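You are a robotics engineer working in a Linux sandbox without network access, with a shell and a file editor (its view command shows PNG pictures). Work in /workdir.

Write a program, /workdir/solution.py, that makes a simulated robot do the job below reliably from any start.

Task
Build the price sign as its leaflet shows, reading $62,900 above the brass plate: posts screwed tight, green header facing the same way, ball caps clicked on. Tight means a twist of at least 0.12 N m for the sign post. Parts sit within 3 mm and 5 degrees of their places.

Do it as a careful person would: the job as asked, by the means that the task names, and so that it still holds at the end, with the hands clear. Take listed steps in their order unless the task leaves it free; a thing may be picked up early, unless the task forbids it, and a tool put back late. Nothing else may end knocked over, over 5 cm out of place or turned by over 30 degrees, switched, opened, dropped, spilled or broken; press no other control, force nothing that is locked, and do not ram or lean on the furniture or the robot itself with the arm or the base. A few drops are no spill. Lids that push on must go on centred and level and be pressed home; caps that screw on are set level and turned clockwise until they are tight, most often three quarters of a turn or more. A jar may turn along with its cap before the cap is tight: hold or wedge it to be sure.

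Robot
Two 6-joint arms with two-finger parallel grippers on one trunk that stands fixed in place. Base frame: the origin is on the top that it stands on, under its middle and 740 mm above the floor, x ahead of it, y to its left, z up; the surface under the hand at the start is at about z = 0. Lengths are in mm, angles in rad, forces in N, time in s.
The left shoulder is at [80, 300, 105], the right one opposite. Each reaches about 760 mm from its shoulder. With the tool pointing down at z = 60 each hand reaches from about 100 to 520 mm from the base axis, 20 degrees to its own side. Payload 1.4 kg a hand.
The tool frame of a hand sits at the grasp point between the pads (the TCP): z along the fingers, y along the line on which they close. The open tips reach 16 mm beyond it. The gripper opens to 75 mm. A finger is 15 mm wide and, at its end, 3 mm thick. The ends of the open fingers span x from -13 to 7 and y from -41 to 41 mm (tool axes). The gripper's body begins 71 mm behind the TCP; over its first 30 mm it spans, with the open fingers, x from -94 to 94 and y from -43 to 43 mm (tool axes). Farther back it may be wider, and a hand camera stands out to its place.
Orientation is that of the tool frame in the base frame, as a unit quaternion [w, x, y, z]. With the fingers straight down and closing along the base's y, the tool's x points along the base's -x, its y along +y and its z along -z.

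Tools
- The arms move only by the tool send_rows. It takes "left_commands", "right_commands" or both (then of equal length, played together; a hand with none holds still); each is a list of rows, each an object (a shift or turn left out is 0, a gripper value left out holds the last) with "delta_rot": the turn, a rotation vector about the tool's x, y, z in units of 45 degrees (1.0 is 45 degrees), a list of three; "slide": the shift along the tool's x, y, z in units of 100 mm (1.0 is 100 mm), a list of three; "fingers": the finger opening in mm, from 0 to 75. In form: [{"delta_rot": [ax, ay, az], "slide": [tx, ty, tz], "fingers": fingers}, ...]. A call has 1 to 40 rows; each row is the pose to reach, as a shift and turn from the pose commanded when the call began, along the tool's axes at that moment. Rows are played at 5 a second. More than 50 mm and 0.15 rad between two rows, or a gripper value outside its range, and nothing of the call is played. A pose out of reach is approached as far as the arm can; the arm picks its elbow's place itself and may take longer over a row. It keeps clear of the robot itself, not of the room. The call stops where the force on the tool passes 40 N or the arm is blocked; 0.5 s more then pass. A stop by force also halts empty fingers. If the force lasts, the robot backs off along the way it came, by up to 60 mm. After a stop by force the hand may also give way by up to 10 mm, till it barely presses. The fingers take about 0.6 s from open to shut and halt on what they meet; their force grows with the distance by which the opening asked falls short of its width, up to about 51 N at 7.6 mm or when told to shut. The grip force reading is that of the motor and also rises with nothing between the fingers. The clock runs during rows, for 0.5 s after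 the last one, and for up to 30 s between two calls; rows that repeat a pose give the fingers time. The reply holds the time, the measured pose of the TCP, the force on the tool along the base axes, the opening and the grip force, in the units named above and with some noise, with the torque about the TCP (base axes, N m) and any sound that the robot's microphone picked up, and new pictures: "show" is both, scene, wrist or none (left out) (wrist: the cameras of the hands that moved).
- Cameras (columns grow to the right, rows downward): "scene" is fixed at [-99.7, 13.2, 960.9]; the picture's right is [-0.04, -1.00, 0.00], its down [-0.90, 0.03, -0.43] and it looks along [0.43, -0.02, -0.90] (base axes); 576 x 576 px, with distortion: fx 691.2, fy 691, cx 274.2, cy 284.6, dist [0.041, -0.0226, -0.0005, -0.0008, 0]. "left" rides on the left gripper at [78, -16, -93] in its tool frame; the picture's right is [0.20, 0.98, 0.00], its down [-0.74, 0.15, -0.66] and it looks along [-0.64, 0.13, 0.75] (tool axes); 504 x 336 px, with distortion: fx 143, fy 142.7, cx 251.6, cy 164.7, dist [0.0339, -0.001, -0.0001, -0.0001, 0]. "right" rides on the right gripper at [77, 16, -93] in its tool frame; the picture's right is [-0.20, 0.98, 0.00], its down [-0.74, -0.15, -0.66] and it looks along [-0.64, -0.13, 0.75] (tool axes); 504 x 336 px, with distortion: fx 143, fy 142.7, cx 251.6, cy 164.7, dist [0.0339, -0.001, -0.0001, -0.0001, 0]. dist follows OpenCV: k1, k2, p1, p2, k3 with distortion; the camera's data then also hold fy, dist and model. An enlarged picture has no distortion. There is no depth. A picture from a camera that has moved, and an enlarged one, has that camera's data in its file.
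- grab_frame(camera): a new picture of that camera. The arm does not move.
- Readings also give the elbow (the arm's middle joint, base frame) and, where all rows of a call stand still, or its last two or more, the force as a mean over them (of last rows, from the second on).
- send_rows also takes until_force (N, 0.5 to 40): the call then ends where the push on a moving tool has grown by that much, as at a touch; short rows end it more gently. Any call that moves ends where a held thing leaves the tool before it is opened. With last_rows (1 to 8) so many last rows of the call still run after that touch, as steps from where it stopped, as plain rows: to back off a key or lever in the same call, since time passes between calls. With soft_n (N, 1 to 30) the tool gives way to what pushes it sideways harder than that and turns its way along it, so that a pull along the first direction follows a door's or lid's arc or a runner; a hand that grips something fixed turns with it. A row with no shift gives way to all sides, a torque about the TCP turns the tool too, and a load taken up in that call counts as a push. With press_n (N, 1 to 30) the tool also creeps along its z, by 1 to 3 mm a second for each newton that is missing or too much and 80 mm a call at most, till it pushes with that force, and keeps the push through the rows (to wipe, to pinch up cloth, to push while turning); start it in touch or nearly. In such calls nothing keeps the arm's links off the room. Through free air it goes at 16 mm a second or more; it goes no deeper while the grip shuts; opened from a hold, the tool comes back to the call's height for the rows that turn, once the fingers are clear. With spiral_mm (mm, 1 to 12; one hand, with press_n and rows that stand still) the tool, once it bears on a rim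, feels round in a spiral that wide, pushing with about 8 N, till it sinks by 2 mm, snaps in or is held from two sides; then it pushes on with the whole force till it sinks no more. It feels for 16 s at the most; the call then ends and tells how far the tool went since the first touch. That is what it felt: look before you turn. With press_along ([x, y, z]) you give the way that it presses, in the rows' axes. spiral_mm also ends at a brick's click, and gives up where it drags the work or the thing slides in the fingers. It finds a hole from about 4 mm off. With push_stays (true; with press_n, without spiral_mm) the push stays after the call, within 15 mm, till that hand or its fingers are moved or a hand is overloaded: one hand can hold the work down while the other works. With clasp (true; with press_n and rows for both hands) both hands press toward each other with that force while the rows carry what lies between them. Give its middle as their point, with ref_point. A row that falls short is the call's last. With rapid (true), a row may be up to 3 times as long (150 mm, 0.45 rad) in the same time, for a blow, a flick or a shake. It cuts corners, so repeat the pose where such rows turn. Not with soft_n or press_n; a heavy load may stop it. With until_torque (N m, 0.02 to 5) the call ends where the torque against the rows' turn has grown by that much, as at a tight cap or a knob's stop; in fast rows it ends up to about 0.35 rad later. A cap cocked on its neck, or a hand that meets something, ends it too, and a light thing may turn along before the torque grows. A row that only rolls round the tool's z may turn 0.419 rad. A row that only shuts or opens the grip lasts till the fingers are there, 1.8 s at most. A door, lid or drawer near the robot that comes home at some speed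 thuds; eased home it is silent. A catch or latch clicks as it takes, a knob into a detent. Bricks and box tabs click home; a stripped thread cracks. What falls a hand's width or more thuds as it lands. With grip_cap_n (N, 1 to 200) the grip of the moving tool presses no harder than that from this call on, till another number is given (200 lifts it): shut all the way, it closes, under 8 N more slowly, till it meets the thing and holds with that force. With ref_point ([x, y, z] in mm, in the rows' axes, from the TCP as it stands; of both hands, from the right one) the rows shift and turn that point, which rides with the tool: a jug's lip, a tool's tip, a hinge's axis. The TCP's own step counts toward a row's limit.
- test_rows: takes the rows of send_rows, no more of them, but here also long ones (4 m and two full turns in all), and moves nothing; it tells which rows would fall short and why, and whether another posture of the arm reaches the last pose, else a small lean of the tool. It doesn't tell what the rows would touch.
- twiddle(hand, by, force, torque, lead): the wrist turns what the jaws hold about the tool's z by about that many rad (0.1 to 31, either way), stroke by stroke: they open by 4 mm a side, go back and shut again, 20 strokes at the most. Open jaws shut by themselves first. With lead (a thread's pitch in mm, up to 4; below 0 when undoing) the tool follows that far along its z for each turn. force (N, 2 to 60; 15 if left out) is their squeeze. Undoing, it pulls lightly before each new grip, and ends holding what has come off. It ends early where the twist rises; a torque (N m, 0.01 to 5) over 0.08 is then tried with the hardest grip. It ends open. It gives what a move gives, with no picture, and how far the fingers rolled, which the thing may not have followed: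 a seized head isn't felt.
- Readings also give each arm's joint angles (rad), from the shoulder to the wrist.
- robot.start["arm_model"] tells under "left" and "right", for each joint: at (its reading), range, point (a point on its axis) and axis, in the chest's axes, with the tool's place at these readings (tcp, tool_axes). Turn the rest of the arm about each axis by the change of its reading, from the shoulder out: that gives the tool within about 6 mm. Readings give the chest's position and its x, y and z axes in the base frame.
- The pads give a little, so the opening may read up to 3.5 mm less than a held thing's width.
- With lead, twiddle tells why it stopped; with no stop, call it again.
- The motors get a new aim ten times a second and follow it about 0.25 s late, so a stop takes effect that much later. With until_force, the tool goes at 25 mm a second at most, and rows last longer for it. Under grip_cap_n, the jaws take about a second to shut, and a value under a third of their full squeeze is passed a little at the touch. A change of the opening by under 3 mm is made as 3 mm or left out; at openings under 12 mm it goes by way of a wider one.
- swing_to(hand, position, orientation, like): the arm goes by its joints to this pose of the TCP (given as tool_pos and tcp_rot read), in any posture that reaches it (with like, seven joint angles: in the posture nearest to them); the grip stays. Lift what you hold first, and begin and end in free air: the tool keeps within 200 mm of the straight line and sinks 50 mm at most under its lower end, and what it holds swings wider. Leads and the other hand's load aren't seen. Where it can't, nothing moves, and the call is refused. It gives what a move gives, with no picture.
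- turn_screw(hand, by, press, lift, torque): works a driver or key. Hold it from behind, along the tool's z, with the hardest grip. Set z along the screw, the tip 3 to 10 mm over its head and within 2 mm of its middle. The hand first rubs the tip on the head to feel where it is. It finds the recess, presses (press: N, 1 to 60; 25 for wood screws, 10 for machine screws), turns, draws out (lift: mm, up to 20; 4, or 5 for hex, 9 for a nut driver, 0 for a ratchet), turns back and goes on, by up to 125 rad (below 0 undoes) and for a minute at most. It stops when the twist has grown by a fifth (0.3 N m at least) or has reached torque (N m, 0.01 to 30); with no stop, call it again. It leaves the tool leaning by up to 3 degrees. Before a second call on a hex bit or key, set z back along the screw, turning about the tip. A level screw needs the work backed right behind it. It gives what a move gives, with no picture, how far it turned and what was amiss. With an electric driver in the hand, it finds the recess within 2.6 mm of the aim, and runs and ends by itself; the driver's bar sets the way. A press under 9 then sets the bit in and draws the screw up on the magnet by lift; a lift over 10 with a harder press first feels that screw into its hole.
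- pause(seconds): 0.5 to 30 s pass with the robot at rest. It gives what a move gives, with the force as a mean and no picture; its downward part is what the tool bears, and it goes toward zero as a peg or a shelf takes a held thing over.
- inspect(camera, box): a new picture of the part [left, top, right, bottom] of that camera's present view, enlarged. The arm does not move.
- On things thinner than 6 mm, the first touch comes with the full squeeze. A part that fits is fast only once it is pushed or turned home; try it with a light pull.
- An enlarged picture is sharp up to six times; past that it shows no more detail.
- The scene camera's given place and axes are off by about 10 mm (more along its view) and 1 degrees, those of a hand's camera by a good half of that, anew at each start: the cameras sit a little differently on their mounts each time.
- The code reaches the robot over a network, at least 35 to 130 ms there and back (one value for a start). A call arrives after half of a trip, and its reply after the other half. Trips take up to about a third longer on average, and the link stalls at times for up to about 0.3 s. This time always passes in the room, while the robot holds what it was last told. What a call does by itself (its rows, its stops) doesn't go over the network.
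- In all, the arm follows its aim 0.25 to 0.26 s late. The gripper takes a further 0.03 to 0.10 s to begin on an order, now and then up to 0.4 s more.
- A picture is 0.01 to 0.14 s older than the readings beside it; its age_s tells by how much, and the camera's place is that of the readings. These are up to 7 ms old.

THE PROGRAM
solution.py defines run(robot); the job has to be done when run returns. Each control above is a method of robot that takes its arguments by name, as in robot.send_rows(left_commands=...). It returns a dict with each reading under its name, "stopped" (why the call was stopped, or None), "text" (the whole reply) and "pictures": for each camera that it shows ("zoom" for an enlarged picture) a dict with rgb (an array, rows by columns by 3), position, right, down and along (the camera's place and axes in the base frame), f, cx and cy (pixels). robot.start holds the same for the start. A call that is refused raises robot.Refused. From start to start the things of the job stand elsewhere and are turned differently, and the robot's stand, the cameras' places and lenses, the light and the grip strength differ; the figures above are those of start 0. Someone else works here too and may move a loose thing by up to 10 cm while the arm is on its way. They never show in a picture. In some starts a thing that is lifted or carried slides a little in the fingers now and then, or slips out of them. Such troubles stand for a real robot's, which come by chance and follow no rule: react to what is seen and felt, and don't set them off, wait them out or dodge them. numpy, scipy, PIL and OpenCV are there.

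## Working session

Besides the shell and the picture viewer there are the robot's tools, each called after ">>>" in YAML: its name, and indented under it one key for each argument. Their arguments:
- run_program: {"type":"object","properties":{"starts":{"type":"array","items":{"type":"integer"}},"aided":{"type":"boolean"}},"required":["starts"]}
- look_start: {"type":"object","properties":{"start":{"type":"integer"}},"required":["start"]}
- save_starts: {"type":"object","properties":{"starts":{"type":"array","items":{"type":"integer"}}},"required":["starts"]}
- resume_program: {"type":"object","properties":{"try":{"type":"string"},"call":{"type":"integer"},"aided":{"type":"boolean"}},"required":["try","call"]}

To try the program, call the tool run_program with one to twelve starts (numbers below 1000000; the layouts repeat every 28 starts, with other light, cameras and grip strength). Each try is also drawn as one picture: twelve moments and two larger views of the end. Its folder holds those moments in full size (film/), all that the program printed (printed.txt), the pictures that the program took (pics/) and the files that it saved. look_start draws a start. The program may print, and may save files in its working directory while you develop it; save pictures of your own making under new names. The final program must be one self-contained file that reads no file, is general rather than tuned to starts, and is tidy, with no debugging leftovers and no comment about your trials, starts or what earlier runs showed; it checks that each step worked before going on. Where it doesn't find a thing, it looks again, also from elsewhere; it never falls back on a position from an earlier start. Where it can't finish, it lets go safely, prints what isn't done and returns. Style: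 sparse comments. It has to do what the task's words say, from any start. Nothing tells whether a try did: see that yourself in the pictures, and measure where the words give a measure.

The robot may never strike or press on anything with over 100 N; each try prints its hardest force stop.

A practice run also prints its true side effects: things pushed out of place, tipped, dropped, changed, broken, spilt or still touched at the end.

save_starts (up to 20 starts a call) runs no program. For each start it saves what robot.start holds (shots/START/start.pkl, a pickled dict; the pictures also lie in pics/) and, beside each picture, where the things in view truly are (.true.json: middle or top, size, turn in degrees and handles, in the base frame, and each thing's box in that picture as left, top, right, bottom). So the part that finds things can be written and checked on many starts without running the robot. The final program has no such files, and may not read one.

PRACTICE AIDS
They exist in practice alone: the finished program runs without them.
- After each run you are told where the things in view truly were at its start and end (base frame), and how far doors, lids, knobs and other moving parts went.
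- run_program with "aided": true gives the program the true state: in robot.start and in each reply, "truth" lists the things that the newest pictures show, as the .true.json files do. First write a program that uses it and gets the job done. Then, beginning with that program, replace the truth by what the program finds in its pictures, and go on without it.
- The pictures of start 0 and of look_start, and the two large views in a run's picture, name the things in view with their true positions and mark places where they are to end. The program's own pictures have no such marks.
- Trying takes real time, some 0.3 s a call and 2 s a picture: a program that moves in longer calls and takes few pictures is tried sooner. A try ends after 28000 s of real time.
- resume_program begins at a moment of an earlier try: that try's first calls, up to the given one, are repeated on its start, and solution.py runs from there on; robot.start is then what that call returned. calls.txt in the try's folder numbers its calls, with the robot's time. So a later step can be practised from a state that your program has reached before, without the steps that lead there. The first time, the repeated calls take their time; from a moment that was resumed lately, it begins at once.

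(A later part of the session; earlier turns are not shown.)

```bash
cd /workdir && cat src/d_parts.py src/e_belief.py src/f_arm.py
```

```text
# ---------------------------------------------------------------- the parts and the gripper

PRICE, HEADING = "$62900", "heading"
PLINTH_TOP, SLOT_FLOOR, RACK_FLOOR, STUD_X = 26, 12.5, 5, 162
POST_FOOT, POST_SHOULDER, POST_TOP, BAR, BALL = 26.8, 69, 93, 12, 24.5
OPENING, ABOVE = 22, 28
DOWN = pose(np.diag([-1., 1, -1]))

# The strokes on a tile's face: x from its middle and z from its foot, in turn.
GLYPHS = {
    "$": [[1, 59, 1, 22], [10, 50, 5, 53, -4, 53, -9, 48, -5, 43, 6, 39, 10, 33, 6, 28, -4, 28, -9, 32]],
    "0": [[0, 57, 6, 55, 10, 47, 10, 35, 6, 27, 0, 24, -6, 27, -11, 35, -11, 47, -6, 55, 0, 57]],
    "1": [[-7, 50, 1, 57, 1, 24]],
    "2": [[-14, 51, -10, 56, -3, 57, 3, 54, 5, 48, 2, 41, -14, 25, 5, 25], [14, 26, 12, 20]],
    "3": [[-9, 53, -3, 57, 5, 56, 9, 50, 7, 44, -1, 42, 7, 40, 11, 33, 7, 26, -1, 24, -9, 29]],
    "4": [[5, 24, 5, 57, -11, 34, 11, 34]],
    "5": [[9, 56, -8, 56, -9, 42, 0, 45, 8, 42, 10, 35, 7, 27, 0, 24, -6, 25, -10, 29]],
    "6": [[7, 57, 0, 57, -6, 53, -10, 44, -11, 34, -7, 27, 0, 24, 7, 27, 11, 34, 7, 41, 0, 43, -7, 41, -11, 34]],
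    "7": [[-10, 56, 10, 56, -3, 24]],
    "8": [[0, 42, -8, 47, -7, 54, 0, 57, 7, 54, 8, 47, 0, 42, -10, 36, -8, 27, 0, 24, 8, 27, 10, 36, 0, 42]],
    "9": [[-7, 24, 0, 25, 6, 28, 10, 37, 11, 48, 7, 55, 0, 57, -7, 55, -11, 48, -7, 41, 0, 39, 7, 41, 11, 48]],
}

Grasp = namedtuple("Grasp", "pose width cost back")
Kind = namedtuple("Kind", "name shape rests grasps round", defaults=((), False))


def slot_rims(count, pitch, z):
    rims = []
    for x, s in itertools.product((np.arange(count) - (count - 1) / 2) * pitch, (-1, 1)):
        rims.append([(x - 21.6, s * 4.6, z), (x + 21.6, s * 4.6, z), -s * Y])
        rims.append([(x + s * 21.6, -4.6, z), (x + s * 21.6, 4.6, z), -s * X])
    return rims


def lying(shape, T, count):
    """A resting pose on the table and the headings to try for it."""
    return shift(z=-apply(T, shape.pts)[:, 2].min()) @ T, np.arange(count) * 2 * np.pi / count


def grasps(z, width, tilts, spins=(0,), back=0., cost=0.):
    """Grasps round the point z of a part's axis, from its top, tilted about the closing line."""
    return [Grasp(shift(z=z) @ turn(Z, spin * DEG) @ DOWN @ turn(Y, tilt * DEG) @ shift(z=-back), width,
                  cost + (tilt / 45) ** 2 * (not back), back) for spin in spins for tilt in tilts]


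def make_kinds():
    level, along = np.eye(4), np.arange(0, 180, 4) * DEG
    plinth = Shape((box((-180, 180), (-36, 36), (3.3, PLINTH_TOP)), "red"),
                   *[(lathe((4, PLINTH_TOP), (4, 36.5), (3, 38), x=x), "brass") for x in (-STUD_X, STUD_X)],
                   rims=slot_rims(6, 47, PLINTH_TOP))
    rack = Shape((box((-215, 215), (-24.1, 24.1), (0, 16)), "wood"), rims=slot_rims(8, 52, 16))
    leaflet = Shape((Solid([(x, y + t, z) for x in (-210, 210) for t in (0, 3) for y, z in ((0, 0), (130, 266))]), "paper"))
    tile = Shape((box((-21, 21), (-4, 4), (0, 66)), "white"))
    gable = Solid([(x, y, z) for y in (-4, 4) for x, z in ((-125, BAR), (125, BAR), (125, 44), (-125, 44), (0, 80))])
    header = Shape((box((-180, 180), (-16, 16), (0, BAR)), "green"), (gable, "green"))
    post = Shape((lathe((10.7, 0), (10.7, 12), (10, POST_SHOULDER)), "brass"),
                 (lathe((4, POST_SHOULDER), (4, 91.5), (3, POST_TOP)), "brass"))
    cap = Shape((lathe((10.4, 0), (10.4, 12.5), (7, 16)), "brass"),
                (lathe((7, 15), (12.3, 22), (12.5, 27.5), (9.5, 32), (3, 36)), "brass"))
    endwise = [grasp._replace(pose=grasp.pose @ turn(Z, np.pi / 2)) for grasp in grasps(18, 36, (-85, 85), back=7, cost=2)]
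    edgewise = [grasp for z in (52, 30) for tilt, back in ((65, 15.7), (47, 17.2))
                for grasp in grasps(z, 42, (-tilt, tilt), (90, 270), back, cost=8 + (z < 40))]
    return (Kind("plinth", plinth, [(level, along)]),
            Kind("rack", rack, [(level, along)]),
            Kind("leaflet", leaflet, [(level, np.arange(-120, -59, 4) * DEG)]),
            Kind("tile", tile, [(level, along[::3]), lying(tile, turn(X, np.pi / 2), 16)],
                 grasps(60, 8, (0, -15, 15, -30, 30), (0, 180)) + edgewise),
            Kind("header", header, [(level, along)], grasps(58, 8, (0, -12, 12, -24, 24, -36, 36), (0, 180))),
            Kind("post", post, [(level, [0]), lying(post, turn(Y, np.pi / 2), 24)],
                 grasps(66, 20, [0]) + grasps(45, 20, (-55, 55, -90, 90), back=8, cost=1), True),
            Kind("cap", cap, [lying(cap, turn(Y, 85 * DEG), 24), (level, [0])],
                 grasps(BALL, 25, [s * tilt for tilt in (15, 32, 50, 60, 72, 85, 100, 115, 130, 145) for s in (-1, 1)], back=7)
                 + endwise, True))


PLINTH, RACK, LEAFLET, TILE, HEADER, POST, CAP = make_kinds()


def finger_kind(side):
    def section(z, back, front, thick, bevel):
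        return [(back, 0, z), (front + bevel, side * min(bevel, 1), z), (front, side * thick, z),
                (back, side * min(thick, 5), z)]

    tip, middle, root = section(16, -5.5, 6, 3, 0), section(-13, -26.5, 7, 8, 3), section(-35, -37, 8, 16.5, 0)
    return Kind("finger", Shape((Solid(tip + middle), "dark"), (Solid(middle + root), "dark")), ())


FINGERS = {side: finger_kind(side) for side in (-1, 1)}
FINGER_BALLS = np.array([(x, y, z, r) for z, y, r, xs in (
    (14, 1.5, 2, (-4, 4)), (7, 2, 3, (-9, 4)), (-1, 3, 3.5, (-14, -5, 4)), (-13, 4, 5, (-22, -9, 4)),
    (-24, 6, 7, (-29, -13, 2)), (-36, 8, 9, (-45, -30, -15, 0)), (-47, 9, 11, (-64, -44)),
    (-59, 9, 13, (-83, -58, -32, -4))) for x in xs], float)
PALM_BALLS = np.array([(x, y, -86, 16) for x in (-79, -55, -31, -7) for y in (-28, 0, 28)]
                      + [(-43, 0, -118, 44), (25, 0, -100, 16), (50, 0, -100, 16)])
TRUNK = Kind("trunk", Shape((lathe((52, 0), (52, 95), sides=8), "dark"), (box((-200, 24), (-24, 24), (95, 500)), "dark")), ())


def rack_slot(k):
    return shift((k - 3.5) * 52, 0, RACK_FLOOR)


def plinth_slot(k):
    return shift((k - 2.5) * 47, 0, SLOT_FLOOR)


# ---------------------------------------------------------------- what is believed about poses

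SEEN, BIAS = 0.4, 0.8


class Belief:
    """A Kalman filter over the errors of all frames: cameras, arms and things. It is also the world's frame."""

    pose, located = np.eye(4), True

    def __init__(self):
        self.x, self.P = np.zeros(0), np.zeros((0, 0))

    def rates(self):
        return np.zeros((6, len(self.x)))

    def enrol(self, count):
        self.x, self.P = np.pad(self.x, (0, count)), np.pad(self.P, (0, count))
        return np.arange(len(self.x) - count, len(self.x))

    def fade(self, at, keep, sigma):
        """Keep that share of some errors and add new doubt to them."""
        self.x[at] *= keep
        self.P[at] *= np.reshape(keep, (-1, 1))
        self.P[:, at] *= keep
        self.P[at, at] += np.square(sigma)

    def observe(self, pictures, things, blockers, doubt=None):
        """Learn from the outlines of things; tells for each thing in view what share of its outline was found."""
        prior, failed, things = self.x, {}, list(things)
        while things:
            self.x = prior
            P, shares = self.align(pictures, things, blockers, doubt)
            log("  saw", {t.name: round(float(s), 2) for t, s in shares.items()})  #dbg
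            worst = min(shares, key=shares.get, default=None)
            if worst is None or shares[worst] > SEEN:
                self.P = P
                return failed | shares
            failed[worst] = shares[worst]
            things = [thing for thing in shares if thing is not worst]
        self.x = prior
        return failed

    def state(self):
        return self.x.copy(), self.P.copy()

    def restore(self, state):
        self.x, self.P = (part.copy() for part in state)

    def align(self, pictures, things, blockers, doubt):
        prior, P, shares = self.x, self.P, {}
        for width in (1, 0.65, 0.4, 0.22, 0.1, 0.03):
            placed = [(blocker, blocker.pose) for blocker in blockers]
            terms = [Sighting(pic, thing, placed, width, doubt, P * (width < 1)) for pic in pictures for thing in things]
            things = [thing for thing in things if sum(t.sought for t in terms if t.thing is thing) >= 12]
            terms = [term for term in terms if term.thing in things]
            if not terms:
                self.x = prior
                return self.P, {}
            for tight in (1, 0.6, 0.4):
                H, weight, pull, blur = zip(*(term.linearise(tight) for term in terms))
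                H, weight, blur = np.vstack(H), block_diag(*weight), np.diag(np.concatenate(blur) ** 2)
                gain = self.P @ H.T @ inv(np.eye(len(H)) + weight @ (H @ self.P @ H.T + blur))
                self.x = prior + gain @ (weight @ H @ (self.x - prior) - np.concatenate(pull))
            P = self.P - gain @ weight @ H @ self.P
        for thing in things:
            mine = [term for term in terms if term.thing is thing]
            shares[thing] = sum(term.fitting() for term in mine) / sum(term.sought for term in mine)
        return (P + P.T) / 2, shares


class Sighting:
    """The edges that one picture shows of one thing."""

    def __init__(self, pic, thing, blockers, width, doubt, P):
        self.pic, self.thing = pic, thing
        T, H = self.relative()
        doubt = H @ (thing.belief.P * width ** 2 + P) @ H.T if doubt is None else np.diag(np.square(doubt * width))
        eye, place = pic.pose[:3, 3], thing.pose

        def hidden(pts):
            pts = apply(place, pts)
            return np.any([b.hides(B, eye, pts) for b, B in blockers if b is not thing] + [np.zeros(len(pts))], 0)

        found, self.sought = find_edges(pic, T, thing.shape, doubt, hidden)
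        self.p, tangent, self.px, self.normal = found[:4]
        self.reach, self.scatter = found[4][:, 0], found[5][:, 0]
        lines = np.c_[tangent, np.cross(self.p, tangent)].round(1)
        self.lines = (np.unique(lines, axis=0)[:, None] == lines).all(-1)

    def relative(self):
        """The thing's pose in the camera's frame, and how its twist there depends on the errors."""
        T = self.thing.pose
        return inv(self.pic.pose) @ T, adjoint(inv(T)) @ (self.thing.rates() - self.pic.camera.rates())

    def misfit(self, T):
        return ((self.pic.project(apply(T, self.p)) - self.px) * self.normal).sum(1)

    def linearise(self, tight):
        T, H = self.relative()
        r, J = self.misfit(T), pixel_rates(self.pic, T, self.p, self.normal)
        spread = np.maximum(self.scatter, 0.3 * tight * self.reach)
        w = 1 / (1 + (r / (1.5 * spread)) ** 2) ** 2 / (2.5 * spread) ** 2
        both, on_line = np.c_[J, r], self.lines * w
        shared = on_line @ both / np.sqrt(on_line.sum(1) + 1 / (BIAS * (self.lines * self.scatter).max(1, initial=0)) ** 2)[:, None]
        sums = both.T @ (w[:, None] * both) - shared.T @ shared
        blur = 0.08 + 0.15 * norm(T[:3, 3]) / self.pic.f[0]
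        return H, sums[:6, :6], sums[:6, 6], blur * np.repeat([1, 1 / self.thing.shape.radius], 3)

    def fitting(self):
        return (np.abs(self.misfit(self.relative()[0])) < 3 * self.scatter).sum()


def doubts(x, y, z, about_x, about_y, about_z):
    return np.array([x, y, z, about_x * DEG, about_y * DEG, about_z * DEG])


def on_table(slide, spin):
    return doubts(slide, slide, 0, 0, 0, spin)


IN_SLOT = doubts(0.4, 0.4, 0.3, 1.5, 0.3, 0.7)
SCREWED = doubts(0.1, 0.1, 0.7, 0.1, 0.1, 0)
GRIPPED = doubts(0.7, 0.3, 0.7, 0.5, 1.5, 0.5)
SLIDING = doubts(4, 0.3, 4, 1, 8, 1)
ROLLING = doubts(2.5, 1, 2.5, 12, 12, 12)


class Frame:
    """A pose that rides on a parent frame; its error is a twist along the parent's axes about a pivot."""

    def __init__(self, belief):
        self.belief, self.at, self.parent = belief, belief.enrol(6), None
        self.pivot, self.rest = np.eye(4), turn(Z, -np.pi / 2)

    def attach(self, parent, rel, sigma, pivot=None):
        self.parent, self.pivot = parent, shift(*(rel[:3, 3] if pivot is None else pivot))
        self.rest = inv(self.pivot) @ rel
        self.belief.fade(self.at, 0, sigma)

    def loosen(self, sigma):
        self.belief.fade(self.at, 1, sigma)

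    @property
    def located(self):
        return self.parent is not None and self.parent.located

    @property
    def rel(self):
        return self.pivot @ twist(self.belief.x[self.at]) @ self.rest

    @property
    def pose(self):
        return self.parent.pose @ self.rel

    def rates(self):
        """How the world twist of this frame depends on the errors."""
        J = self.parent.rates()
        J[:, self.at] = adjoint(self.parent.pose @ self.pivot @ shift(*self.belief.x[self.at[:3]]))
        return J


class Thing(Frame):
    def __init__(self, belief, kind):
        super().__init__(belief)
        self.kind, self.shape, self.name = kind, kind.shape, kind.name
        self.sign = self.former_sign = self.grasp = self.site = None
        self.seen = True

    def lose(self):
        self.former_sign, self.seen = self.sign or self.former_sign, True
        self.parent = self.sign = self.site = None

    def points(self):
        return apply(self.pose, self.shape.pts)

    def redefine(self, turned):
        """Relabel the sides of a symmetric thing."""
        self.rest = self.rest @ turned

    def hides(self, T, eye, pts):
        back = inv(T)
        return self.shape.hides(apply(back, eye), apply(back, pts))


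class Camera(Frame):
    """The scene camera, or the camera of an arm."""

    def __init__(self, belief, name, shot, arm=None):
        super().__init__(belief)
        self.name, self.arm, self.table = name, arm, table_colour(shot["rgb"])
        self.mount = inv(arm.read) @ camera_pose(shot) if arm else camera_pose(shot)
        self.attach(arm or belief, self.mount, doubts(6, 6, 6, 0.6, 0.6, 0.6) if arm else doubts(10, 10, 16, 1, 1, 1))
        self.lens = Picture(shot, self)


# ---------------------------------------------------------------- an arm

class Arm:
    """One arm: its readings, how it truly stands beside them, and its moves. Poses and angles are true ones."""

    PLAY, located = 0.0015, True

    def __init__(self, robot, belief, side):
        self.robot, self.belief, self.name = robot, belief, side
        self.chain = Chain(robot.start, side)
        self.offset, self.sag, self.play = (belief.enrol(6) for _ in range(3))
        self.base = Frame(belief)
        self.base.attach(belief, np.eye(4), 0, self.chain.points[0] * (1, 1, 0))
        self.doubt(1)
        self.fingers = {s: Thing(belief, kind) for s, kind in FINGERS.items()}
        self.read_q = self.held = self.cache = self.aim = None
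        self.barred, self.heard = [], ""
        self.take(robot.start)
        self.camera = Camera(belief, side, robot.start["pictures"][side], self)
        outward = flat(*self.chain.points[0, :2], np.sign(self.chain.points[0, 1]) * 70 * DEG)
        self.rest = self.chain.inverse(outward @ shift(270, 0, 260) @ DOWN @ turn(Y, -40 * DEG))

    def doubt(self, share):
        """Add that share of the first doubt about how the arm stands."""
        self.base.loosen(share * doubts(5, 5, 4, 0.8, 0.8, 0.3))
        for at, sigma in ((self.offset, np.repeat([0.008, 0.028], 3)), (self.sag, 0.006), (self.play, self.PLAY)):
            self.belief.fade(at, 1, share * sigma)

    def take(self, reply):
        def reading(key):
            return np.array(reply[f"{self.name}_{key}"], float)

        self.gap, self.force, self.moment = float(reading("finger_gap")), reading("wrist_force"), reading("moment")
        self.angles = reading("joint angles")[Chain.JOINTS]
        self.stand(pose(Rotation.from_quat(np.roll(reading("tcp_rot"), -1)).as_matrix(), reading("tool_pos")))
        self.aim = self.read
        self.heard += str(reply.get("heard", ""))
        for s, finger in self.fingers.items():
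            finger.attach(self, shift(y=s * self.gap / 2), 0)
        return reply

    def stand(self, read):
        q = self.chain.inverse(read)
        q = q if np.abs(q - self.angles).max() < 0.08 else self.angles
        if self.read_q is not None:
            keep = np.exp(-np.abs(q - self.read_q) / 0.5 - norm(q - self.read_q) / 2)
            self.belief.fade(self.play, keep, self.PLAY * np.sqrt(1 - keep ** 2))
        self.read, self.read_q, self.load = read, q, self.loads(q)

    def loads(self, q):
        """The weight's lever on each joint, roughly 1 at full reach."""
        T, points, axes = self.chain.forward(q)
        masses = [(T[..., :3, :3] @ [-40, 0, -110] + T[..., :3, 3], 6),
                  ((points[..., 2, :] + points[..., 3, :]) / 2, 3), ((points[..., 1, :] + points[..., 2, :]) / 2, 2)]
        return sum((np.cross(at[..., None, :] - points, -Z) * axes).sum(-1) * (np.arange(6) < joints)
                   for at, joints in masses) / 400

    def bend(self, load):
        x = self.belief.x
        return x[self.offset] + x[self.sag] * load + x[self.play]

    @property
    def q(self):
        return self.read_q + self.bend(self.load)

    def forward(self, q):
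        return self.chain.forward(q, self.base.pose)

    def inverse(self, T):
        return self.chain.inverse(inv(self.base.pose) @ T)

    def stance(self):
        key = np.r_[self.q, self.belief.x[self.base.at]]
        if self.cache is None or (self.cache[0] != key).any():
            self.cache = key, self.forward(self.q), {}
        return self.cache[1]

    @property
    def pose(self):
        return self.stance()[0]

    def rates(self):
        _, points, axes = self.stance()
        screws = np.c_[np.cross(points, axes), axes].T
        J = self.base.rates()
        J[:, self.offset], J[:, self.sag], J[:, self.play] = screws, screws * self.load, screws
        return J

    def readings_for(self, q):
        return q - self.bend(self.loads(q - self.bend(self.load)))

    def margin(self, q):
        return self.chain.margin(self.readings_for(q))

    def balls(self, q, gap):
        """Centres and radii of balls that enclose the gripper and the links; the fingers come first."""
        T, points, _ = self.forward(q)
        tool = np.vstack([(FINGER_BALLS + [0, gap / 2, 0, 0]) * [1, s, 1, 1] for s in (-1, 1)]
                         + [PALM_BALLS, [*self.camera.rel[:3, 3], 23]])
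        links = [points[..., j, :] * (1 - t) + points[..., j + 1, :] * t
                 for j, steps in ((1, 4), (2, 5), (3, 2), (4, 1)) for t in np.arange(steps) / steps][1:]
        centres = tool[:, :3] @ np.swapaxes(T[..., :3, :3], -1, -2) + T[..., None, :3, 3]
        return np.concatenate([centres, np.stack(links, -2)], -2), np.r_[tool[:, 3], np.full(len(links), 48)]

    def own_room(self, q, centres, radii):
        """How far balls are from the arm's own upper link, column and foot plate."""
        points = self.forward(q)[1]
        foot, gaps = points[:, :1] * (1, 1, 0), []
        for a, b, radius in ((points[:, 1:2], points[:, 2:3], 38), (foot, points[:, 1:2], 52),
                             (foot + 20 * X - 85 * Y, foot + 20 * X + 85 * Y, 28)):
            t = np.clip(((centres - a) * (b - a)).sum(-1) / ((b - a) ** 2).sum(-1), 0, 1)
            gaps.append(norm(centres - a - t[..., None] * (b - a), axis=-1) - radii - radius)
        return np.min(gaps, (0, 2))

    def hides(self, _, eye, pts):
        self.stance()
        if self.gap not in self.cache[2]:
            self.cache[2][self.gap] = self.balls(self.q, self.gap)
        centres, radii = self.cache[2][self.gap]
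        keep = (radii > 8) & (norm(centres - eye, axis=1) > radii + 20)
        return passes_near(eye, pts, centres[keep], radii[keep] + 0.008 * norm(centres[keep] - eye, axis=1))

    def commands(self, rows, **extra):
        return {f"{self.name}_commands": [{"delta_rot": (rotvec(D) * 4 / np.pi).tolist(),
                                           "slide": (D[:3, 3] / 100).tolist(), **extra} for D in rows]}

    def send(self, rows, fingers=None, bearing=False, **options):
        """Play rows, given as poses relative to the aim: where the tool tends to come to rest under its command.

        With bearing, something below may keep the tool from getting down to its aim.
        """
        extra = {} if fingers is None else {"fingers": float(np.clip(fingers, 0, 75))}
        aim = self.aim @ rows[-1]
        reply = self.take(self.robot.send_rows(**self.commands(rows, **extra), **options))
        short = shift(z=(aim - self.read)[2, 3])
        if "row's line" in (reply["stopped"] or ""):
            self.aim = inv(short) @ aim
        elif not (reply["stopped"] or fell_short(reply)):
            share = min(1, 0.3 + norm(untwist(rows[-1]) * np.repeat([1, 200], 3)) / 80)
            self.aim = blend(aim, short @ self.read if bearing else self.read, share)
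        log(f"  {self.name} {len(rows)} rows", options, "at", self.pose[:3, 3].round(1), "F", self.force, "M", self.moment, "gap", self.gap, reply["stopped"], reply["clock"])  #dbg
        return reply

    def rollable(self, angles):
        """The last of these turns about the tool's z that the robot can make."""
        if len(angles):
            text = self.robot.test_rows(**self.commands([turn(Z, angle) for angle in angles]))["text"]
            short = re.search(r"fall short: row (\d+)", text)
            angles = angles[:int(short[1]) - 1] if short else angles
        return angles[-1] if len(angles) else 0.

    def reaches(self, q):
        rows = self.rows_to(np.linspace(self.q, q, 21)[1:])
        return "no clear posture" not in self.robot.test_rows(**self.commands(rows))["text"]

    def rows_to(self, qs):
        model = self.chain.forward(self.read_q)[0]
        return inv(self.aim) @ self.read @ inv(model) @ self.chain.forward(self.readings_for(qs))[0]

    def follow(self, path, **options):
        """Go through a list of joint angles; returns the last reply."""
        fine = np.vstack([np.linspace(a, b, int(np.abs(b - a).max() / 0.01) + 2) for a, b in zip(path, path[1:])])
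        T = self.chain.forward(fine)[0]
        steps = np.maximum(norm(np.diff(T[:, :3, 3], axis=0), axis=1) / 32, norm(np.diff(T[:, :3, :3], axis=0), axis=(1, 2)) / 0.15)
        way = np.r_[0, np.cumsum(steps)]
        count = int(way[-1]) + 1
        marks = np.r_[np.linspace(0, way[-1], count + 1)[1:-1], way[-1] - min(0.3, way[-1] / count / 2), way[-1]]
        qs = np.stack([np.interp(marks, way, angles) for angles in fine.T], 1)
        parts = np.array_split(qs, (len(qs) - 1) // 24 + 1)
        for part in parts:
            rows = self.rows_to(part)
            rows = np.concatenate([between(np.eye(4), rows[0], 40), rows[1:]])
            reply = self.send(rows, **{k: v for k, v in options.items() if k != "show" or part is parts[-1]})
            if reply["stopped"]:
                break
        return reply

    def row_to(self, T):
        row = self.rows_to(self.inverse(T))
        return inv(self.pose) @ T if np.isnan(row).any() else row

    def move(self, T, step=25., hold=0, **options):
        """Go straight to a pose nearby."""
        goal = self.row_to(T)
        return self.send(between(np.eye(4), goal, step) + [goal] * hold, **options)

    def grip(self, gap, **options):
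        return self.send([np.eye(4)] * 3, fingers=gap, **options)

    def roll(self, angle, step, **options):
        return self.send([turn(Z, a) for a in np.linspace(0, angle, int(abs(angle) / step) + 2)[1:]], **options)

    def lost_hold(self):
        return self.held is not None and self.gap < self.held.kind.grasps[self.held.grasp].width - 5


def fell_short(reply):
    return "out of reach" in reply["text"]


def between(A, B, step):
    """Poses from just after A to B, at most step mm apart."""
    count = int(max(norm(B[:3, 3] - A[:3, 3]) / step, norm(rotvec(inv(A) @ B)) / 0.12)) + 1
    return [blend(A, B, t) for t in np.arange(1, count + 1) / count]
```

```bash
cd /workdir && cat src/g_bench.py src/h_plan.py
```

```text
# ---------------------------------------------------------------- finding the things

class Trouble(Exception):
    """A step did not work out."""


class Bench:
    """The cameras, the arms and the things on the table."""

    def __init__(self, robot):
        self.robot, self.belief, self.dice = robot, Belief(), np.random.default_rng(0)
        self.arms = [Arm(robot, self.belief, side) for side in ("left", "right")]
        self.scene = Camera(self.belief, "scene", robot.start["pictures"]["scene"])
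        self.plinth, self.rack, self.leaflet, self.header, self.trunk = (
            Thing(self.belief, kind) for kind in (PLINTH, RACK, LEAFLET, HEADER, TRUNK))
        self.posts, self.caps, self.tiles = ([Thing(self.belief, kind) for _ in range(count)]
                                             for kind, count in ((POST, 2), (CAP, 2), (TILE, 8)))
        self.trunk.attach(self.belief, np.eye(4), 0)
        for k, tile in enumerate(self.tiles):
            tile.attach(self.rack, rack_slot(k), IN_SLOT)
        self.things = [self.leaflet, self.plinth, self.rack, self.header, *self.posts, *self.caps, *self.tiles]

    def other(self, arm):
        return self.arms[arm is self.arms[0]]

    def located(self):
        return [thing for thing in self.things if thing.located] + [self.trunk]

    def landmarks(self, wide):
        """The things that tell a hand's camera where it is; a wide view also uses the loose ones."""
        built = [part for part in (*self.posts, self.header) if part.parent is self.plinth]
        loose = [part for part in (self.header, *self.posts, *self.caps) if wide and part.parent is self.belief]
        return [self.plinth, self.rack, *built, *loose]

    def blockers(self):
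        return self.located() + [part for arm in self.arms for part in (arm, *arm.fingers.values())]

    def shoot(self, camera, reply=None):
        if not reply or camera.name not in reply["pictures"]:
            reply = self.robot.grab_frame(camera=camera.name)
        return Picture(reply["pictures"][camera.name], camera)

    def zoom(self, camera, pts, most=6., border=1.15):
        """An enlarged picture that takes in the points."""
        size = camera.lens.size
        px = np.clip(camera.lens.pixels(pts), 0, size)
        half = size * np.clip((border * np.ptp(px, axis=0) / size).max(), 1 / most, 0.99) / 2
        middle = np.clip((px.min(0) + px.max(0)) / 2, half, size - half)
        corners = np.r_[middle - half, middle + half].round().astype(int)
        return Picture(self.robot.inspect(camera=camera.name, box=corners.tolist())["pictures"]["zoom"], camera)

    def observe(self, pictures, things, doubt=None):
        things = [thing for thing in dict.fromkeys(things) if thing.located]
        shares = self.belief.observe(pictures, things, self.blockers(), doubt)
        snap(pictures, things, self)  #dbg
        return shares

    def freedom(self, thing):
        """How a thing may have shifted on the table or in the fingers."""
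        if thing.parent is self.belief:
            return on_table(7, 2 + 100 / thing.shape.radius)
        return ROLLING if thing.kind is CAP else SLIDING

    def check(self, pictures, things, landmarks=()):
        """Like observe, but loose things whose outline fits badly are tried again from other poses nearby."""
        belief, before = self.belief, self.belief.state()
        shares = self.observe(pictures, [*things, *landmarks])
        doubtful = [t for t in things if shares.get(t, 1) < 0.65 and (t.parent is belief or t.parent in self.arms)]
        if not doubtful:
            return shares
        belief.restore(before)
        self.observe(pictures, [thing for thing in (*things, *landmarks) if thing not in doubtful])
        for thing in doubtful:
            base, trials = belief.state(), []
            for reach in (0, 0.01, 0.7, 0.7, 1, 1, 1.5, 1.5, 2, 2)[:10 if thing.parent in self.arms else 4]:
                belief.restore(base)
                thing.loosen(self.freedom(thing) * (reach > 0))
                belief.x[thing.at] += reach * self.freedom(thing) * self.dice.normal(size=6)
                share = belief.observe(pictures, [thing], self.blockers()).get(thing, 0)
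                trials.append((share - 0.15 * (reach > 0) * (share < 0.75), share, belief.state()))
                if share > 0.75:
                    break
            _, shares[thing], state = max(trials, key=lambda trial: trial[0])
            belief.restore(state if shares[thing] > SEEN else base)
            log("  RETRIED", thing.name, [round(float(trial[1]), 2) for trial in trials])  #dbg
        snap(pictures, things, self)  #dbg
        return shares

    def hidden(self, eye, pts, but):
        return np.any([b.hides(b.pose, eye, pts) for b in self.blockers() if b not in but], 0)

    def unexplained(self, pic, but=None):
        """A mask of the pixels that show free table within the job's area, or things not yet located."""
        grid = np.mgrid[4:pic.size[1]:8, 4:pic.size[0]:8][::-1].transpose(1, 2, 0)
        spots = pic.on_plane(grid.reshape(-1, 2), 30)
        free = (spots[:, 0] > -30) & (norm(spots, axis=1) < 1100)
        if self.leaflet.located:
            free &= (apply(inv(self.leaflet.pose), spots)[:, 1] < 45) & (np.abs(spots[:, 1]) < 520)
        for part in self.arms:
            free &= ~part.hides(part.pose, pic.pose[:3, 3], spots)
        free = cv2.resize(free.reshape(grid.shape[:2]).astype(np.uint8), None, fx=8, fy=8, interpolation=cv2.INTER_NEAREST)
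        free = window(free, (0, 0), pic.size) > 0
        for thing in self.located():
            if thing not in (self.leaflet, self.trunk, but):
                free &= cv2.dilate(pic.mask(thing.shape, thing.pose).astype(np.uint8), np.ones((5, 5))) == 0
        return free

    def votes(self, pic, kind, but=None, material=None):
        material = material or ("paper" if kind is TILE else kind.shape.material)
        against = 0.15 if kind in (PLINTH, RACK, LEAFLET) else 0.5
        return ((pic.likeness(material) - against) / (1 - against) * self.unexplained(pic, but)).astype(np.float32)

    def forget_moved(self, pic):
        """Drop the places of things on the table, and of those that a hand missed, unless the scene camera sees them."""
        for thing in self.things[1:]:
            if not thing.located or thing.parent in self.arms or (thing.seen and thing.parent is not self.belief):
                continue
            if thing.shape.radius > 100 and thing.parent is self.belief:
                slid = best_overlap(pic, self.votes(pic, thing.kind, thing), thing.shape, thing.pose, 120)[2]
                log("slid", thing.name, (slid - thing.pose)[:3, 3].round(1))  #dbg
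                if norm((slid - thing.pose)[:3, 3]) > 12:
                    thing.lose()
                    continue
            if self.check([self.zoom(self.scene, thing.points())], [thing]).get(thing, thing.seen) < SEEN:
                thing.lose()
            thing.seen = True

    def search(self, pic):
        """Locate those missing things that the picture shows."""
        for thing in (self.leaflet, self.plinth, self.rack, self.header):
            if not thing.located:
                self.search_large(pic, thing)
        for group, material in ((self.posts + self.caps, "bright brass"), (self.tiles, "paper")):
            tried = []
            for _ in range(10):
                missing = [thing for thing in group if thing.parent is None]
                if not missing:
                    break
                spots = [px for px in patches(pic, self.votes(pic, missing[0].kind, None, material), 90)
                         if all(norm(px - old) > 3 for old in tried)]
                if not spots:
                    break
                tried.append(spots[0])
                self.search_small(pic, spots[0], missing)

    def search_large(self, pic, thing):
        votes = self.votes(pic, thing.kind)
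        trials = [best_pose(pic, votes, thing.kind, px) for px in patches(pic, votes, 1000)[:3]]
        for gain, fill, T in sorted(trials, key=lambda trial: -trial[0])[:2]:
            log("large", thing.name, round(gain), round(fill, 2), T[:3, 3].round(), round(yaw_of(T) / DEG))  #dbg
            if fill < 0.2:
                continue
            if T[:3, 0] @ thing.rel[:3, 0] < 0:
                T = T @ turn(Z, np.pi)
            thing.attach(self.belief, T, on_table(40, 4))
            if thing is self.leaflet:
                return
            close = self.zoom(pic.camera, thing.points())
            if self.observe([close], [thing], doubts(4, 2, 2, 1, 0.7, 1)).get(thing, 0) > SEEN:
                self.read(close, thing)
                return
            thing.parent = None

    def search_small(self, pic, px, missing):
        spot = pic.on_plane(px, 30)
        if not within_job(spot):
            return
        close = self.zoom(pic.camera, spot + 45 * np.r_[np.eye(3), -np.eye(3)], most=6 if pic.camera is self.scene else 3)
        votes = self.votes(close, missing[0].kind)
        kinds = [TILE] if missing[0].kind is TILE else [POST, CAP]
        gain, fill, T, kind = max(((*best_pose(close, votes, kind, close.pixels(spot)), kind) for kind in kinds),
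                                  key=lambda trial: trial[0])
        thing = next((thing for thing in missing if thing.kind is kind), None)
        log("small", kind.name, round(gain), round(fill, 2), T[:3, 3].round(), T[:3, 2].round(2))  #dbg
        if thing and fill > 0.5:
            thing.attach(self.belief, T, on_table(40, 8), apply(T, thing.shape.centre))
            if self.observe([close], [thing], doubts(1, 1, 1, 3, 3, 3)).get(thing, 0) < SEEN:
                thing.parent = None
            else:
                self.read(close, thing)

    def read(self, pic, thing):
        if thing.kind is TILE:
            self.read_tile(pic, thing)
        elif thing.kind is HEADER:
            self.read_header(pic, thing)

    @staticmethod
    def read_header(pic, header):
        """Tell the header's front, which bears light lettering, from its plain back."""
        for side in (np.eye(4), turn(Z, np.pi)):
            face = pic.face(header.pose @ side, (-73, 73), -4, (19, 38))
            if face is not None:
                dark, light = np.percentile(face.mean(-1), [20, 85])
                log("header text", light / dark)  #dbg
                if not 1.35 < light / dark < 2:
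                    header.redefine(side if light > 1.5 * dark else side @ turn(Z, np.pi))
                    header.sign = HEADING
                return

    def shows_plate(self, pic):
        face = pic.face(self.plinth.pose, (-45, 45), -36, (-4, 32), least=0.03)
        log("plate", face is not None and np.median(pic.likeness("plate", face), 1).max())  #dbg
        return face is not None and np.median(pic.likeness("plate", face), 1).max() > 0.3

    @staticmethod
    def read_tile(pic, tile):
        """Find a tile's sign, and with it its front and its top; one that lies on its face has its foot tapered."""
        middle, readings = shift(*tile.shape.centre), []
        flips = [np.eye(4), *(middle @ turn(axis, np.pi) @ inv(middle) for axis in (X, Y, Z))]
        for flip in flips:
            face = pic.face(tile.pose @ flip, (-21, 21), -4, (14, 66))
            if face is not None:
                readings.append((*read_glyph(face), flip))
        sign, fit, flip = max(readings, key=lambda reading: reading[1], default=(None, 0, None))
        if fit > 0.75:
            tile.sign = sign
            tile.redefine(flip)
        elif readings and fit < 0.45 and abs(tile.pose[2, 1]) > 0.7:
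            flips = [flip for flip in flips if (tile.pose @ flip)[2, 1] > 0]
            taper = end_taper(pic.face(tile.pose @ flips[0] @ turn(Z, np.pi), (-25, 25, 0.25), -4, (-3, 69, 0.25)))
            log("  taper", taper)  #dbg
            if 0.8 < abs(taper) < 4:
                tile.sign = tile.former_sign
                tile.redefine(flips[int(taper < 0)])


def within_job(spot):
    return abs(spot[1]) < 520 and 0 < spot[0] < 620


# ---------------------------------------------------------------- planning

Site = namedtuple("Site", "anchor rel entry grasps", defaults=[None])
Hold = namedtuple("Hold", "cost spin out")
SLACK = 25


def level_spins(kind, T, grasp, step=15, slope=0.15):
    """The turns of a round part about its axis that leave the closing line level and the fingers pointing down."""
    spins = np.array([turn(Z, angle) for angle in np.arange(0, 360 if kind.round else 1, step) * DEG])
    tools = T @ spins @ grasp
    return spins[(np.abs(tools[:, 2, 1]) < slope) & (tools[:, 2, 2] < -0.05)]


def prices(holds):
    return {key: hold.cost for key, hold in holds.items()}


class Planner:
    """Chooses hands, grasps, viewpoints and routes that keep clear of everything."""

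    def __init__(self, bench):
        self.bench, self.dice, self.foreseen = bench, bench.dice, []

    def gaps(self, pts, ignore=(), slack=0):
        """How far points are from the located things and from the sides of the job's area."""
        things = [(thing.shape, thing.pose) for thing in self.bench.located() if thing not in ignore]
        across = [thing.pose[1, 3] for thing in self.bench.located()]
        side = np.minimum(max(320, max(across) + 80) - pts[:, 1], pts[:, 1] - min(-320, min(across) - 80))
        side = side + 3 * slack
        gaps = np.minimum(np.maximum(side, pts[:, 2] - 75), np.maximum(side + 110, pts[:, 2] - 170))
        gaps = np.maximum(gaps, 190 - pts[:, 0])
        for shape, T in things + self.foreseen:
            gaps = np.minimum(gaps, shape.distance(apply(inv(T), pts)))
        return gaps

    def room(self, arm, q, gap, ignore=(), other_q=None, slack=0):
        """The least clearance of an arm and of what it holds, for each row of joint angles."""
        centres, radii = arm.balls(q, gap)
        own = arm.own_room(q, centres[:, radii < 45], radii[radii < 45])
        if arm.held and arm.held not in ignore:
            T = arm.forward(q)[0] @ arm.held.rel
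            centres = np.concatenate([centres, arm.held.shape.skin @ T[:, :3, :3].transpose(0, 2, 1) + T[:, None, :3, 3]], 1)
            radii = np.r_[radii, np.zeros(len(arm.held.shape.skin))]
        pts = centres.reshape(-1, 3)
        gaps = np.minimum(self.gaps(pts, [arm.held, *ignore], slack), pts[:, 2])
        other = self.bench.other(arm)
        balls, sizes = other.balls(other.q if other_q is None else other_q, other.gap)
        column = other.chain.points[0] * [(1, 1, 1), (1, 1, 0.3)]
        balls, sizes = np.r_[balls[sizes > 8], column], np.r_[sizes[sizes > 8], 50, 50]
        gaps = np.minimum(gaps, (cdist(pts, balls) - sizes).min(1) + slack)
        return np.minimum(2 * own + slack, (gaps.reshape(len(q), -1) - radii).min(1))

    def way_out(self, thing, T, entry):
        """Two shifts from a pose: up and out of its seat, then to where the thing can be carried off."""
        for height, aside in itertools.product(entry + np.arange(16, 100, 12), (0, -24, 24)):
            offset = height * Z + aside * unit(T[:3, 1] * (1, 1, 0))
            if self.gaps(apply(T, thing.shape.skin) + offset, [thing]).min() >= 13:
                break
        return height * Z, offset

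    @staticmethod
    def strain(arm, tools):
        """Joint angles for tool poses, and a cost that grows toward the joints' limits and with the reach."""
        q = arm.inverse(tools)
        margin, reach = arm.margin(q), norm(tools[..., :2, 3] - arm.chain.points[0, :2], axis=-1)
        cost = (2 * ramp(-margin, -0.25, 0) ** 2 + 4 * ramp(reach, 350, 750) ** 2 + 4 * ramp(-reach, -260, -60) ** 2
                + 0.5 * (q[..., 5] / 2) ** 2 + 0.5 * (q[..., 4] - np.pi / 2) ** 2)
        for barred in arm.barred:
            cost = np.where(np.abs(q - barred).max(-1) < 0.2, np.inf, cost)
        return q, np.where(margin > 0.05, cost, np.inf)

    def holds(self, thing, T, entry, allowed=None, askew=False, slack=0):
        """For each arm and grasp, the cheapest way to hold a thing at T and to lift it from there.

        A lying cap may be taken askew by its ball. Where nothing else serves, the hand may come closer
        to the robot, which checks that itself.
        """
        found, out, top = {}, self.way_out(thing, T, entry), apply(T, thing.shape.pts)[:, 2].max()
        for arm, (k, grasp) in itertools.product(self.bench.arms, enumerate(thing.kind.grasps)):
            held = thing is arm.held and k == thing.grasp
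            tool = inv(thing.rel) if held else grasp.pose
            spins = level_spins(thing.kind, T, tool, slope=0.15 if thing.kind.round and not held else 0.6)
            if not len(spins) or (allowed and k not in allowed):
                continue
            slants = np.array([0, -16, 16, -32, 32, -45, 45] if askew and thing.kind is CAP and T[2, 2] < 0.5 else [0]) * DEG
            swings = [shift(z=BALL) @ turn(T[2, :3], slant) @ shift(z=-BALL) for slant in slants]
            spins, slants = np.concatenate([swing @ spins for swing in swings]), np.repeat(slants, len(spins))
            tools = T @ spins @ tool
            above = self.lifted(arm, tools, top + ABOVE - tools[0, 2, 3])
            stages = [shift(*offset) @ tools for offset in (-min(entry, 12) * Z, 0 * Z, *out)] + [above]
            q, cost = self.strain(arm, np.stack(stages, 1))
            cost = grasp.cost + cost.max(1) + 14 * np.abs(slants) + slack / 4
            rows = np.flatnonzero(np.isfinite(cost))
            if not len(rows):
                continue
            room = self.room(arm, q[rows, 1:].reshape(-1, 6), grasp.width + OPENING, [thing], self.bench.other(arm).rest, slack)
            room = room.reshape(-1, 4)
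            cost[rows] += np.where((room > [1, 3, 6, 6]).all(1), 3 * ramp(-room[:, 1:].min(1), -25, 0) ** 2, np.inf)
            best = cost.argmin()
            if np.isfinite(cost[best]):
                found[arm, k] = Hold(cost[best], spins[best], out)
        return found or ({} if slack or not askew else self.holds(thing, T, entry, allowed, askew, SLACK))

    def relays(self, thing, starts, ends):
        """Sites where a thing held in one of the ways starts can be set down and be taken in one of the ways ends."""
        bench, kind, sites = self.bench, thing.kind, []
        if kind is TILE:
            taken = [tile.rel[0, 3] for tile in bench.tiles if tile.parent is bench.rack and tile is not thing]
            sites = [(0, Site(bench.rack, rack_slot(k), 11)) for k in range(8)
                     if all(abs(rack_slot(k)[0, 3] - x) > 20 for x in taken)]
        places = np.array([shift(x, y) for x in range(120, 481, 30) for y in range(-330, 331, 30)])
        wanted, rated = (25 if kind is HEADER else 60), []
        for rest, yaws in kind.rests if kind is CAP else kind.rests[:1]:
            for yaw in np.arange(0, 360 if len(yaws) > 1 else 1, 15 if kind is HEADER else 30) * DEG:
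                stance = turn(Z, yaw) @ rest
                skin = apply(stance, thing.shape.skin[::3])
                free = self.gaps((places[:, None, :3, 3] + skin).reshape(-1, 3), [thing]).reshape(len(places), -1).min(1)
                spots, costs = places[free > 14] @ stance, {}
                for arm, k in {*starts, *ends}:
                    tools = spots[:, None] @ level_spins(kind, stance, kind.grasps[k].pose, 45) @ kind.grasps[k].pose
                    costs[arm, k] = kind.grasps[k].cost + self.strain(arm, tools)[1].min(1, initial=np.inf)
                cramped = 3 * ramp(-free[free > 14], -wanted, 0)
                come, go = (np.min([ways[key] + costs[key] for key in ways], 0) for ways in (starts, ends))
                total = come + np.minimum(go, 50) + cramped
                rated += [(total[k] + 0.3 * rank, cramped[k], spots[k]) for rank, k in enumerate(np.argsort(total)[:8])]
        rated.sort(key=lambda entry: entry[0])
        return sites + [(cramped + 3 * (kind is TILE), Site(bench.belief, T, 0)) for _, cramped, T in rated]

    def onward(self, thing, site, starts, direct=True):
        """The cheapest of the given holds to go on with, and the site and hold that it leads to next.

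        A relay from which the site cannot be reached either is the last resort, the roomier the better.
        """
        def at(site):
            return self.holds(thing, site.anchor.pose @ site.rel, site.entry, site.grasps)

        ends, useful = at(site) or self.holds(thing, site.anchor.pose @ site.rel, site.entry, site.grasps, slack=SLACK), 0
        plans = [(starts[key] + ends[key].cost, key, site, ends[key]) for key in starts if key in ends and direct]
        if starts and ends and min((plan[0] for plan in plans), default=np.inf) > 6 + min(starts.values()):
            for extra, relay in self.relays(thing, starts, prices(ends)):
                there = at(relay)
                rest = min((there[key].cost + ends[key].cost for key in there if key in ends), default=90 - len(there))
                plans += [(starts[key] + there[key].cost + rest + extra + 3, key, relay, there[key])
                          for key in starts if key in there]
                useful += bool(there.keys() & starts and there.keys() & ends)
                if useful == 10:
                    break
        return min(plans, key=lambda plan: plan[0], default=None)

    def aside(self, thing, starts):
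        """The first relay where a thing held in one of the ways starts can be set down: the way, the site, the hold."""
        for _, site in self.relays(thing, starts, starts):
            there = self.holds(thing, site.anchor.pose @ site.rel, site.entry)
            if keys := there.keys() & starts:
                key = min(keys, key=lambda key: starts[key] + there[key].cost)
                return key, site, there[key]
        return None

    @staticmethod
    def lifted(arm, tools, height, most=25):
        """Tool poses lifted by that much; they lean outward where the joints need it."""
        across = unit(np.cross(tools[:, :3, 3] - arm.chain.points[0], Z))
        tries = np.array([shift(z=height) @ tools for _ in range(0, most, 8)])
        for lean, poses in zip(range(0, most, 8), tries):
            poses[:, :3, :3] = Rotation.from_rotvec(across * lean * DEG).as_matrix() @ tools[:, :3, :3]
        return tries[np.minimum(arm.margin(arm.inverse(tries)), 0.08).round(2).argmax(0), np.arange(len(tools))]

    def above(self, arm, tool, thing):
        return self.lifted(arm, tool[None], thing.points()[:, 2].max() + ABOVE - tool[2, 3])[0]

    def raised(self, arm, q, height):
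        higher = arm.inverse(self.lifted(arm, arm.forward([q])[0], height, 70)[0])
        return higher if arm.margin(higher) > 0.04 else q

    def route(self, arm, goal, gap, margin=22):
        """Joint angles that lead clear to the goal."""
        start = arm.q
        ends = self.room(arm, np.array([start, goal]), gap)

        def rate(path):
            q = np.vstack([np.linspace(a, b, int(np.abs(b - a).max() / 0.04) + 2) for a, b in zip(path, path[1:])])
            T, points, axes = arm.forward(q)
            steps = norm(np.diff(T[:, :3, 3], axis=0), axis=1) + 40 * norm(np.diff(q, axis=0), axis=1)
            way = np.r_[0, np.cumsum(steps)]
            need = np.minimum(margin, np.minimum(ends[0] + 0.12 * way, ends[1] + 0.12 * way[::-1]) - 2.5)
            ahead = ((points[:, 4] - points[:, 0]) * np.cross(axes[:, 1], Z)).sum(1)
            room = np.where(ahead > min(60, *ahead[[0, -1]] - 10), self.room(arm, q, gap), -99)
            risk = 3 * ramp(-room, -50, 0) + 2 * ramp(-T[:, 2, 3], -170, -90)
            return max(0, (need - room).max()), steps @ (1 + risk[1:]), room.min()

        lifts = [[self.raised(arm, q, max(least, level - arm.forward(q)[0][2, 3]))
                  for least, level in ((0, 0), (0, 130), (25, 170), (50, 210), (90, 260))] for q in (start, goal)]
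        rated = [(rate(path), path) for path in ([start, *pair, goal] for pair in zip(*lifts))]
        wanted = 0 if any(score[0] == 0 for score, _ in rated) else 3
        for _ in range(400):
            if sum(score[0] == 0 for score, _ in rated) >= wanted:
                break
            a, b = (self.dice.choice(options) for options in lifts)
            via = a + self.dice.uniform() * (b - a) + self.dice.normal(0, 0.35, 6)
            via = self.raised(arm, via, self.dice.uniform(0, 120))
            if arm.margin(via) > 0.04:
                rated.append((rate([start, a, via, b, goal]), [start, a, via, b, goal]))
        (lack, _, least), path = min(rated, key=lambda entry: entry[0])
        log("  route", len(path), len(rated), "lack", round(lack, 1), "ends", ends.round(1))  #dbg
        if lack and least < min(margin / 4, ends.min() - 5):
            arm.barred.append(goal)
            raise Trouble("there is no clear way for the arm")
        return path

    def vantage(self, arm, pts, facing=Z, near=130, margin=40, but=()):
        """Joint angles from which the hand's camera sees points well, from the side that they face."""
        middle, count = pts.mean(0), 12000
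        away = unit(self.dice.normal(size=(count, 3)) + Z + facing)
        eye = middle + away * self.dice.uniform(near, near + 300, (count, 1))
        right = unit(np.cross(away, self.dice.normal(size=(count, 3))))
        cameras = np.tile(np.eye(4), (count, 1, 1))
        cameras[:, :3] = np.stack([right, np.cross(-away, right), -away, eye], -1)
        cameras = cameras @ turn(X, -22 * DEG)
        seen = (pts - eye[:, None]) @ cameras[:, :3, :3]
        x, y = (seen[..., :2] / np.maximum(seen[..., 2:], 1)).transpose(2, 0, 1)
        q = arm.inverse(cameras @ inv(arm.camera.rel))
        good = ((np.abs(x) < 1.3) & (y > -0.95) & (y < -0.08)).all(1) & (away @ facing > 0.18) & (arm.margin(q) > 0.1)
        cost = norm(eye - middle, axis=1) / np.maximum(away @ facing, 0.01) ** 0.7 + 25 * norm(q - arm.q, axis=1)
        best = np.flatnonzero(good)[np.argsort(cost[good])][:2000]
        for k in best[self.room(arm, q[best], arm.gap) > margin] if len(best) else ():
            if not self.bench.hidden(eye[k], pts, [arm, *arm.fingers.values(), *but]).any() and arm.reaches(q[k]):
                return q[k]
        return None
```

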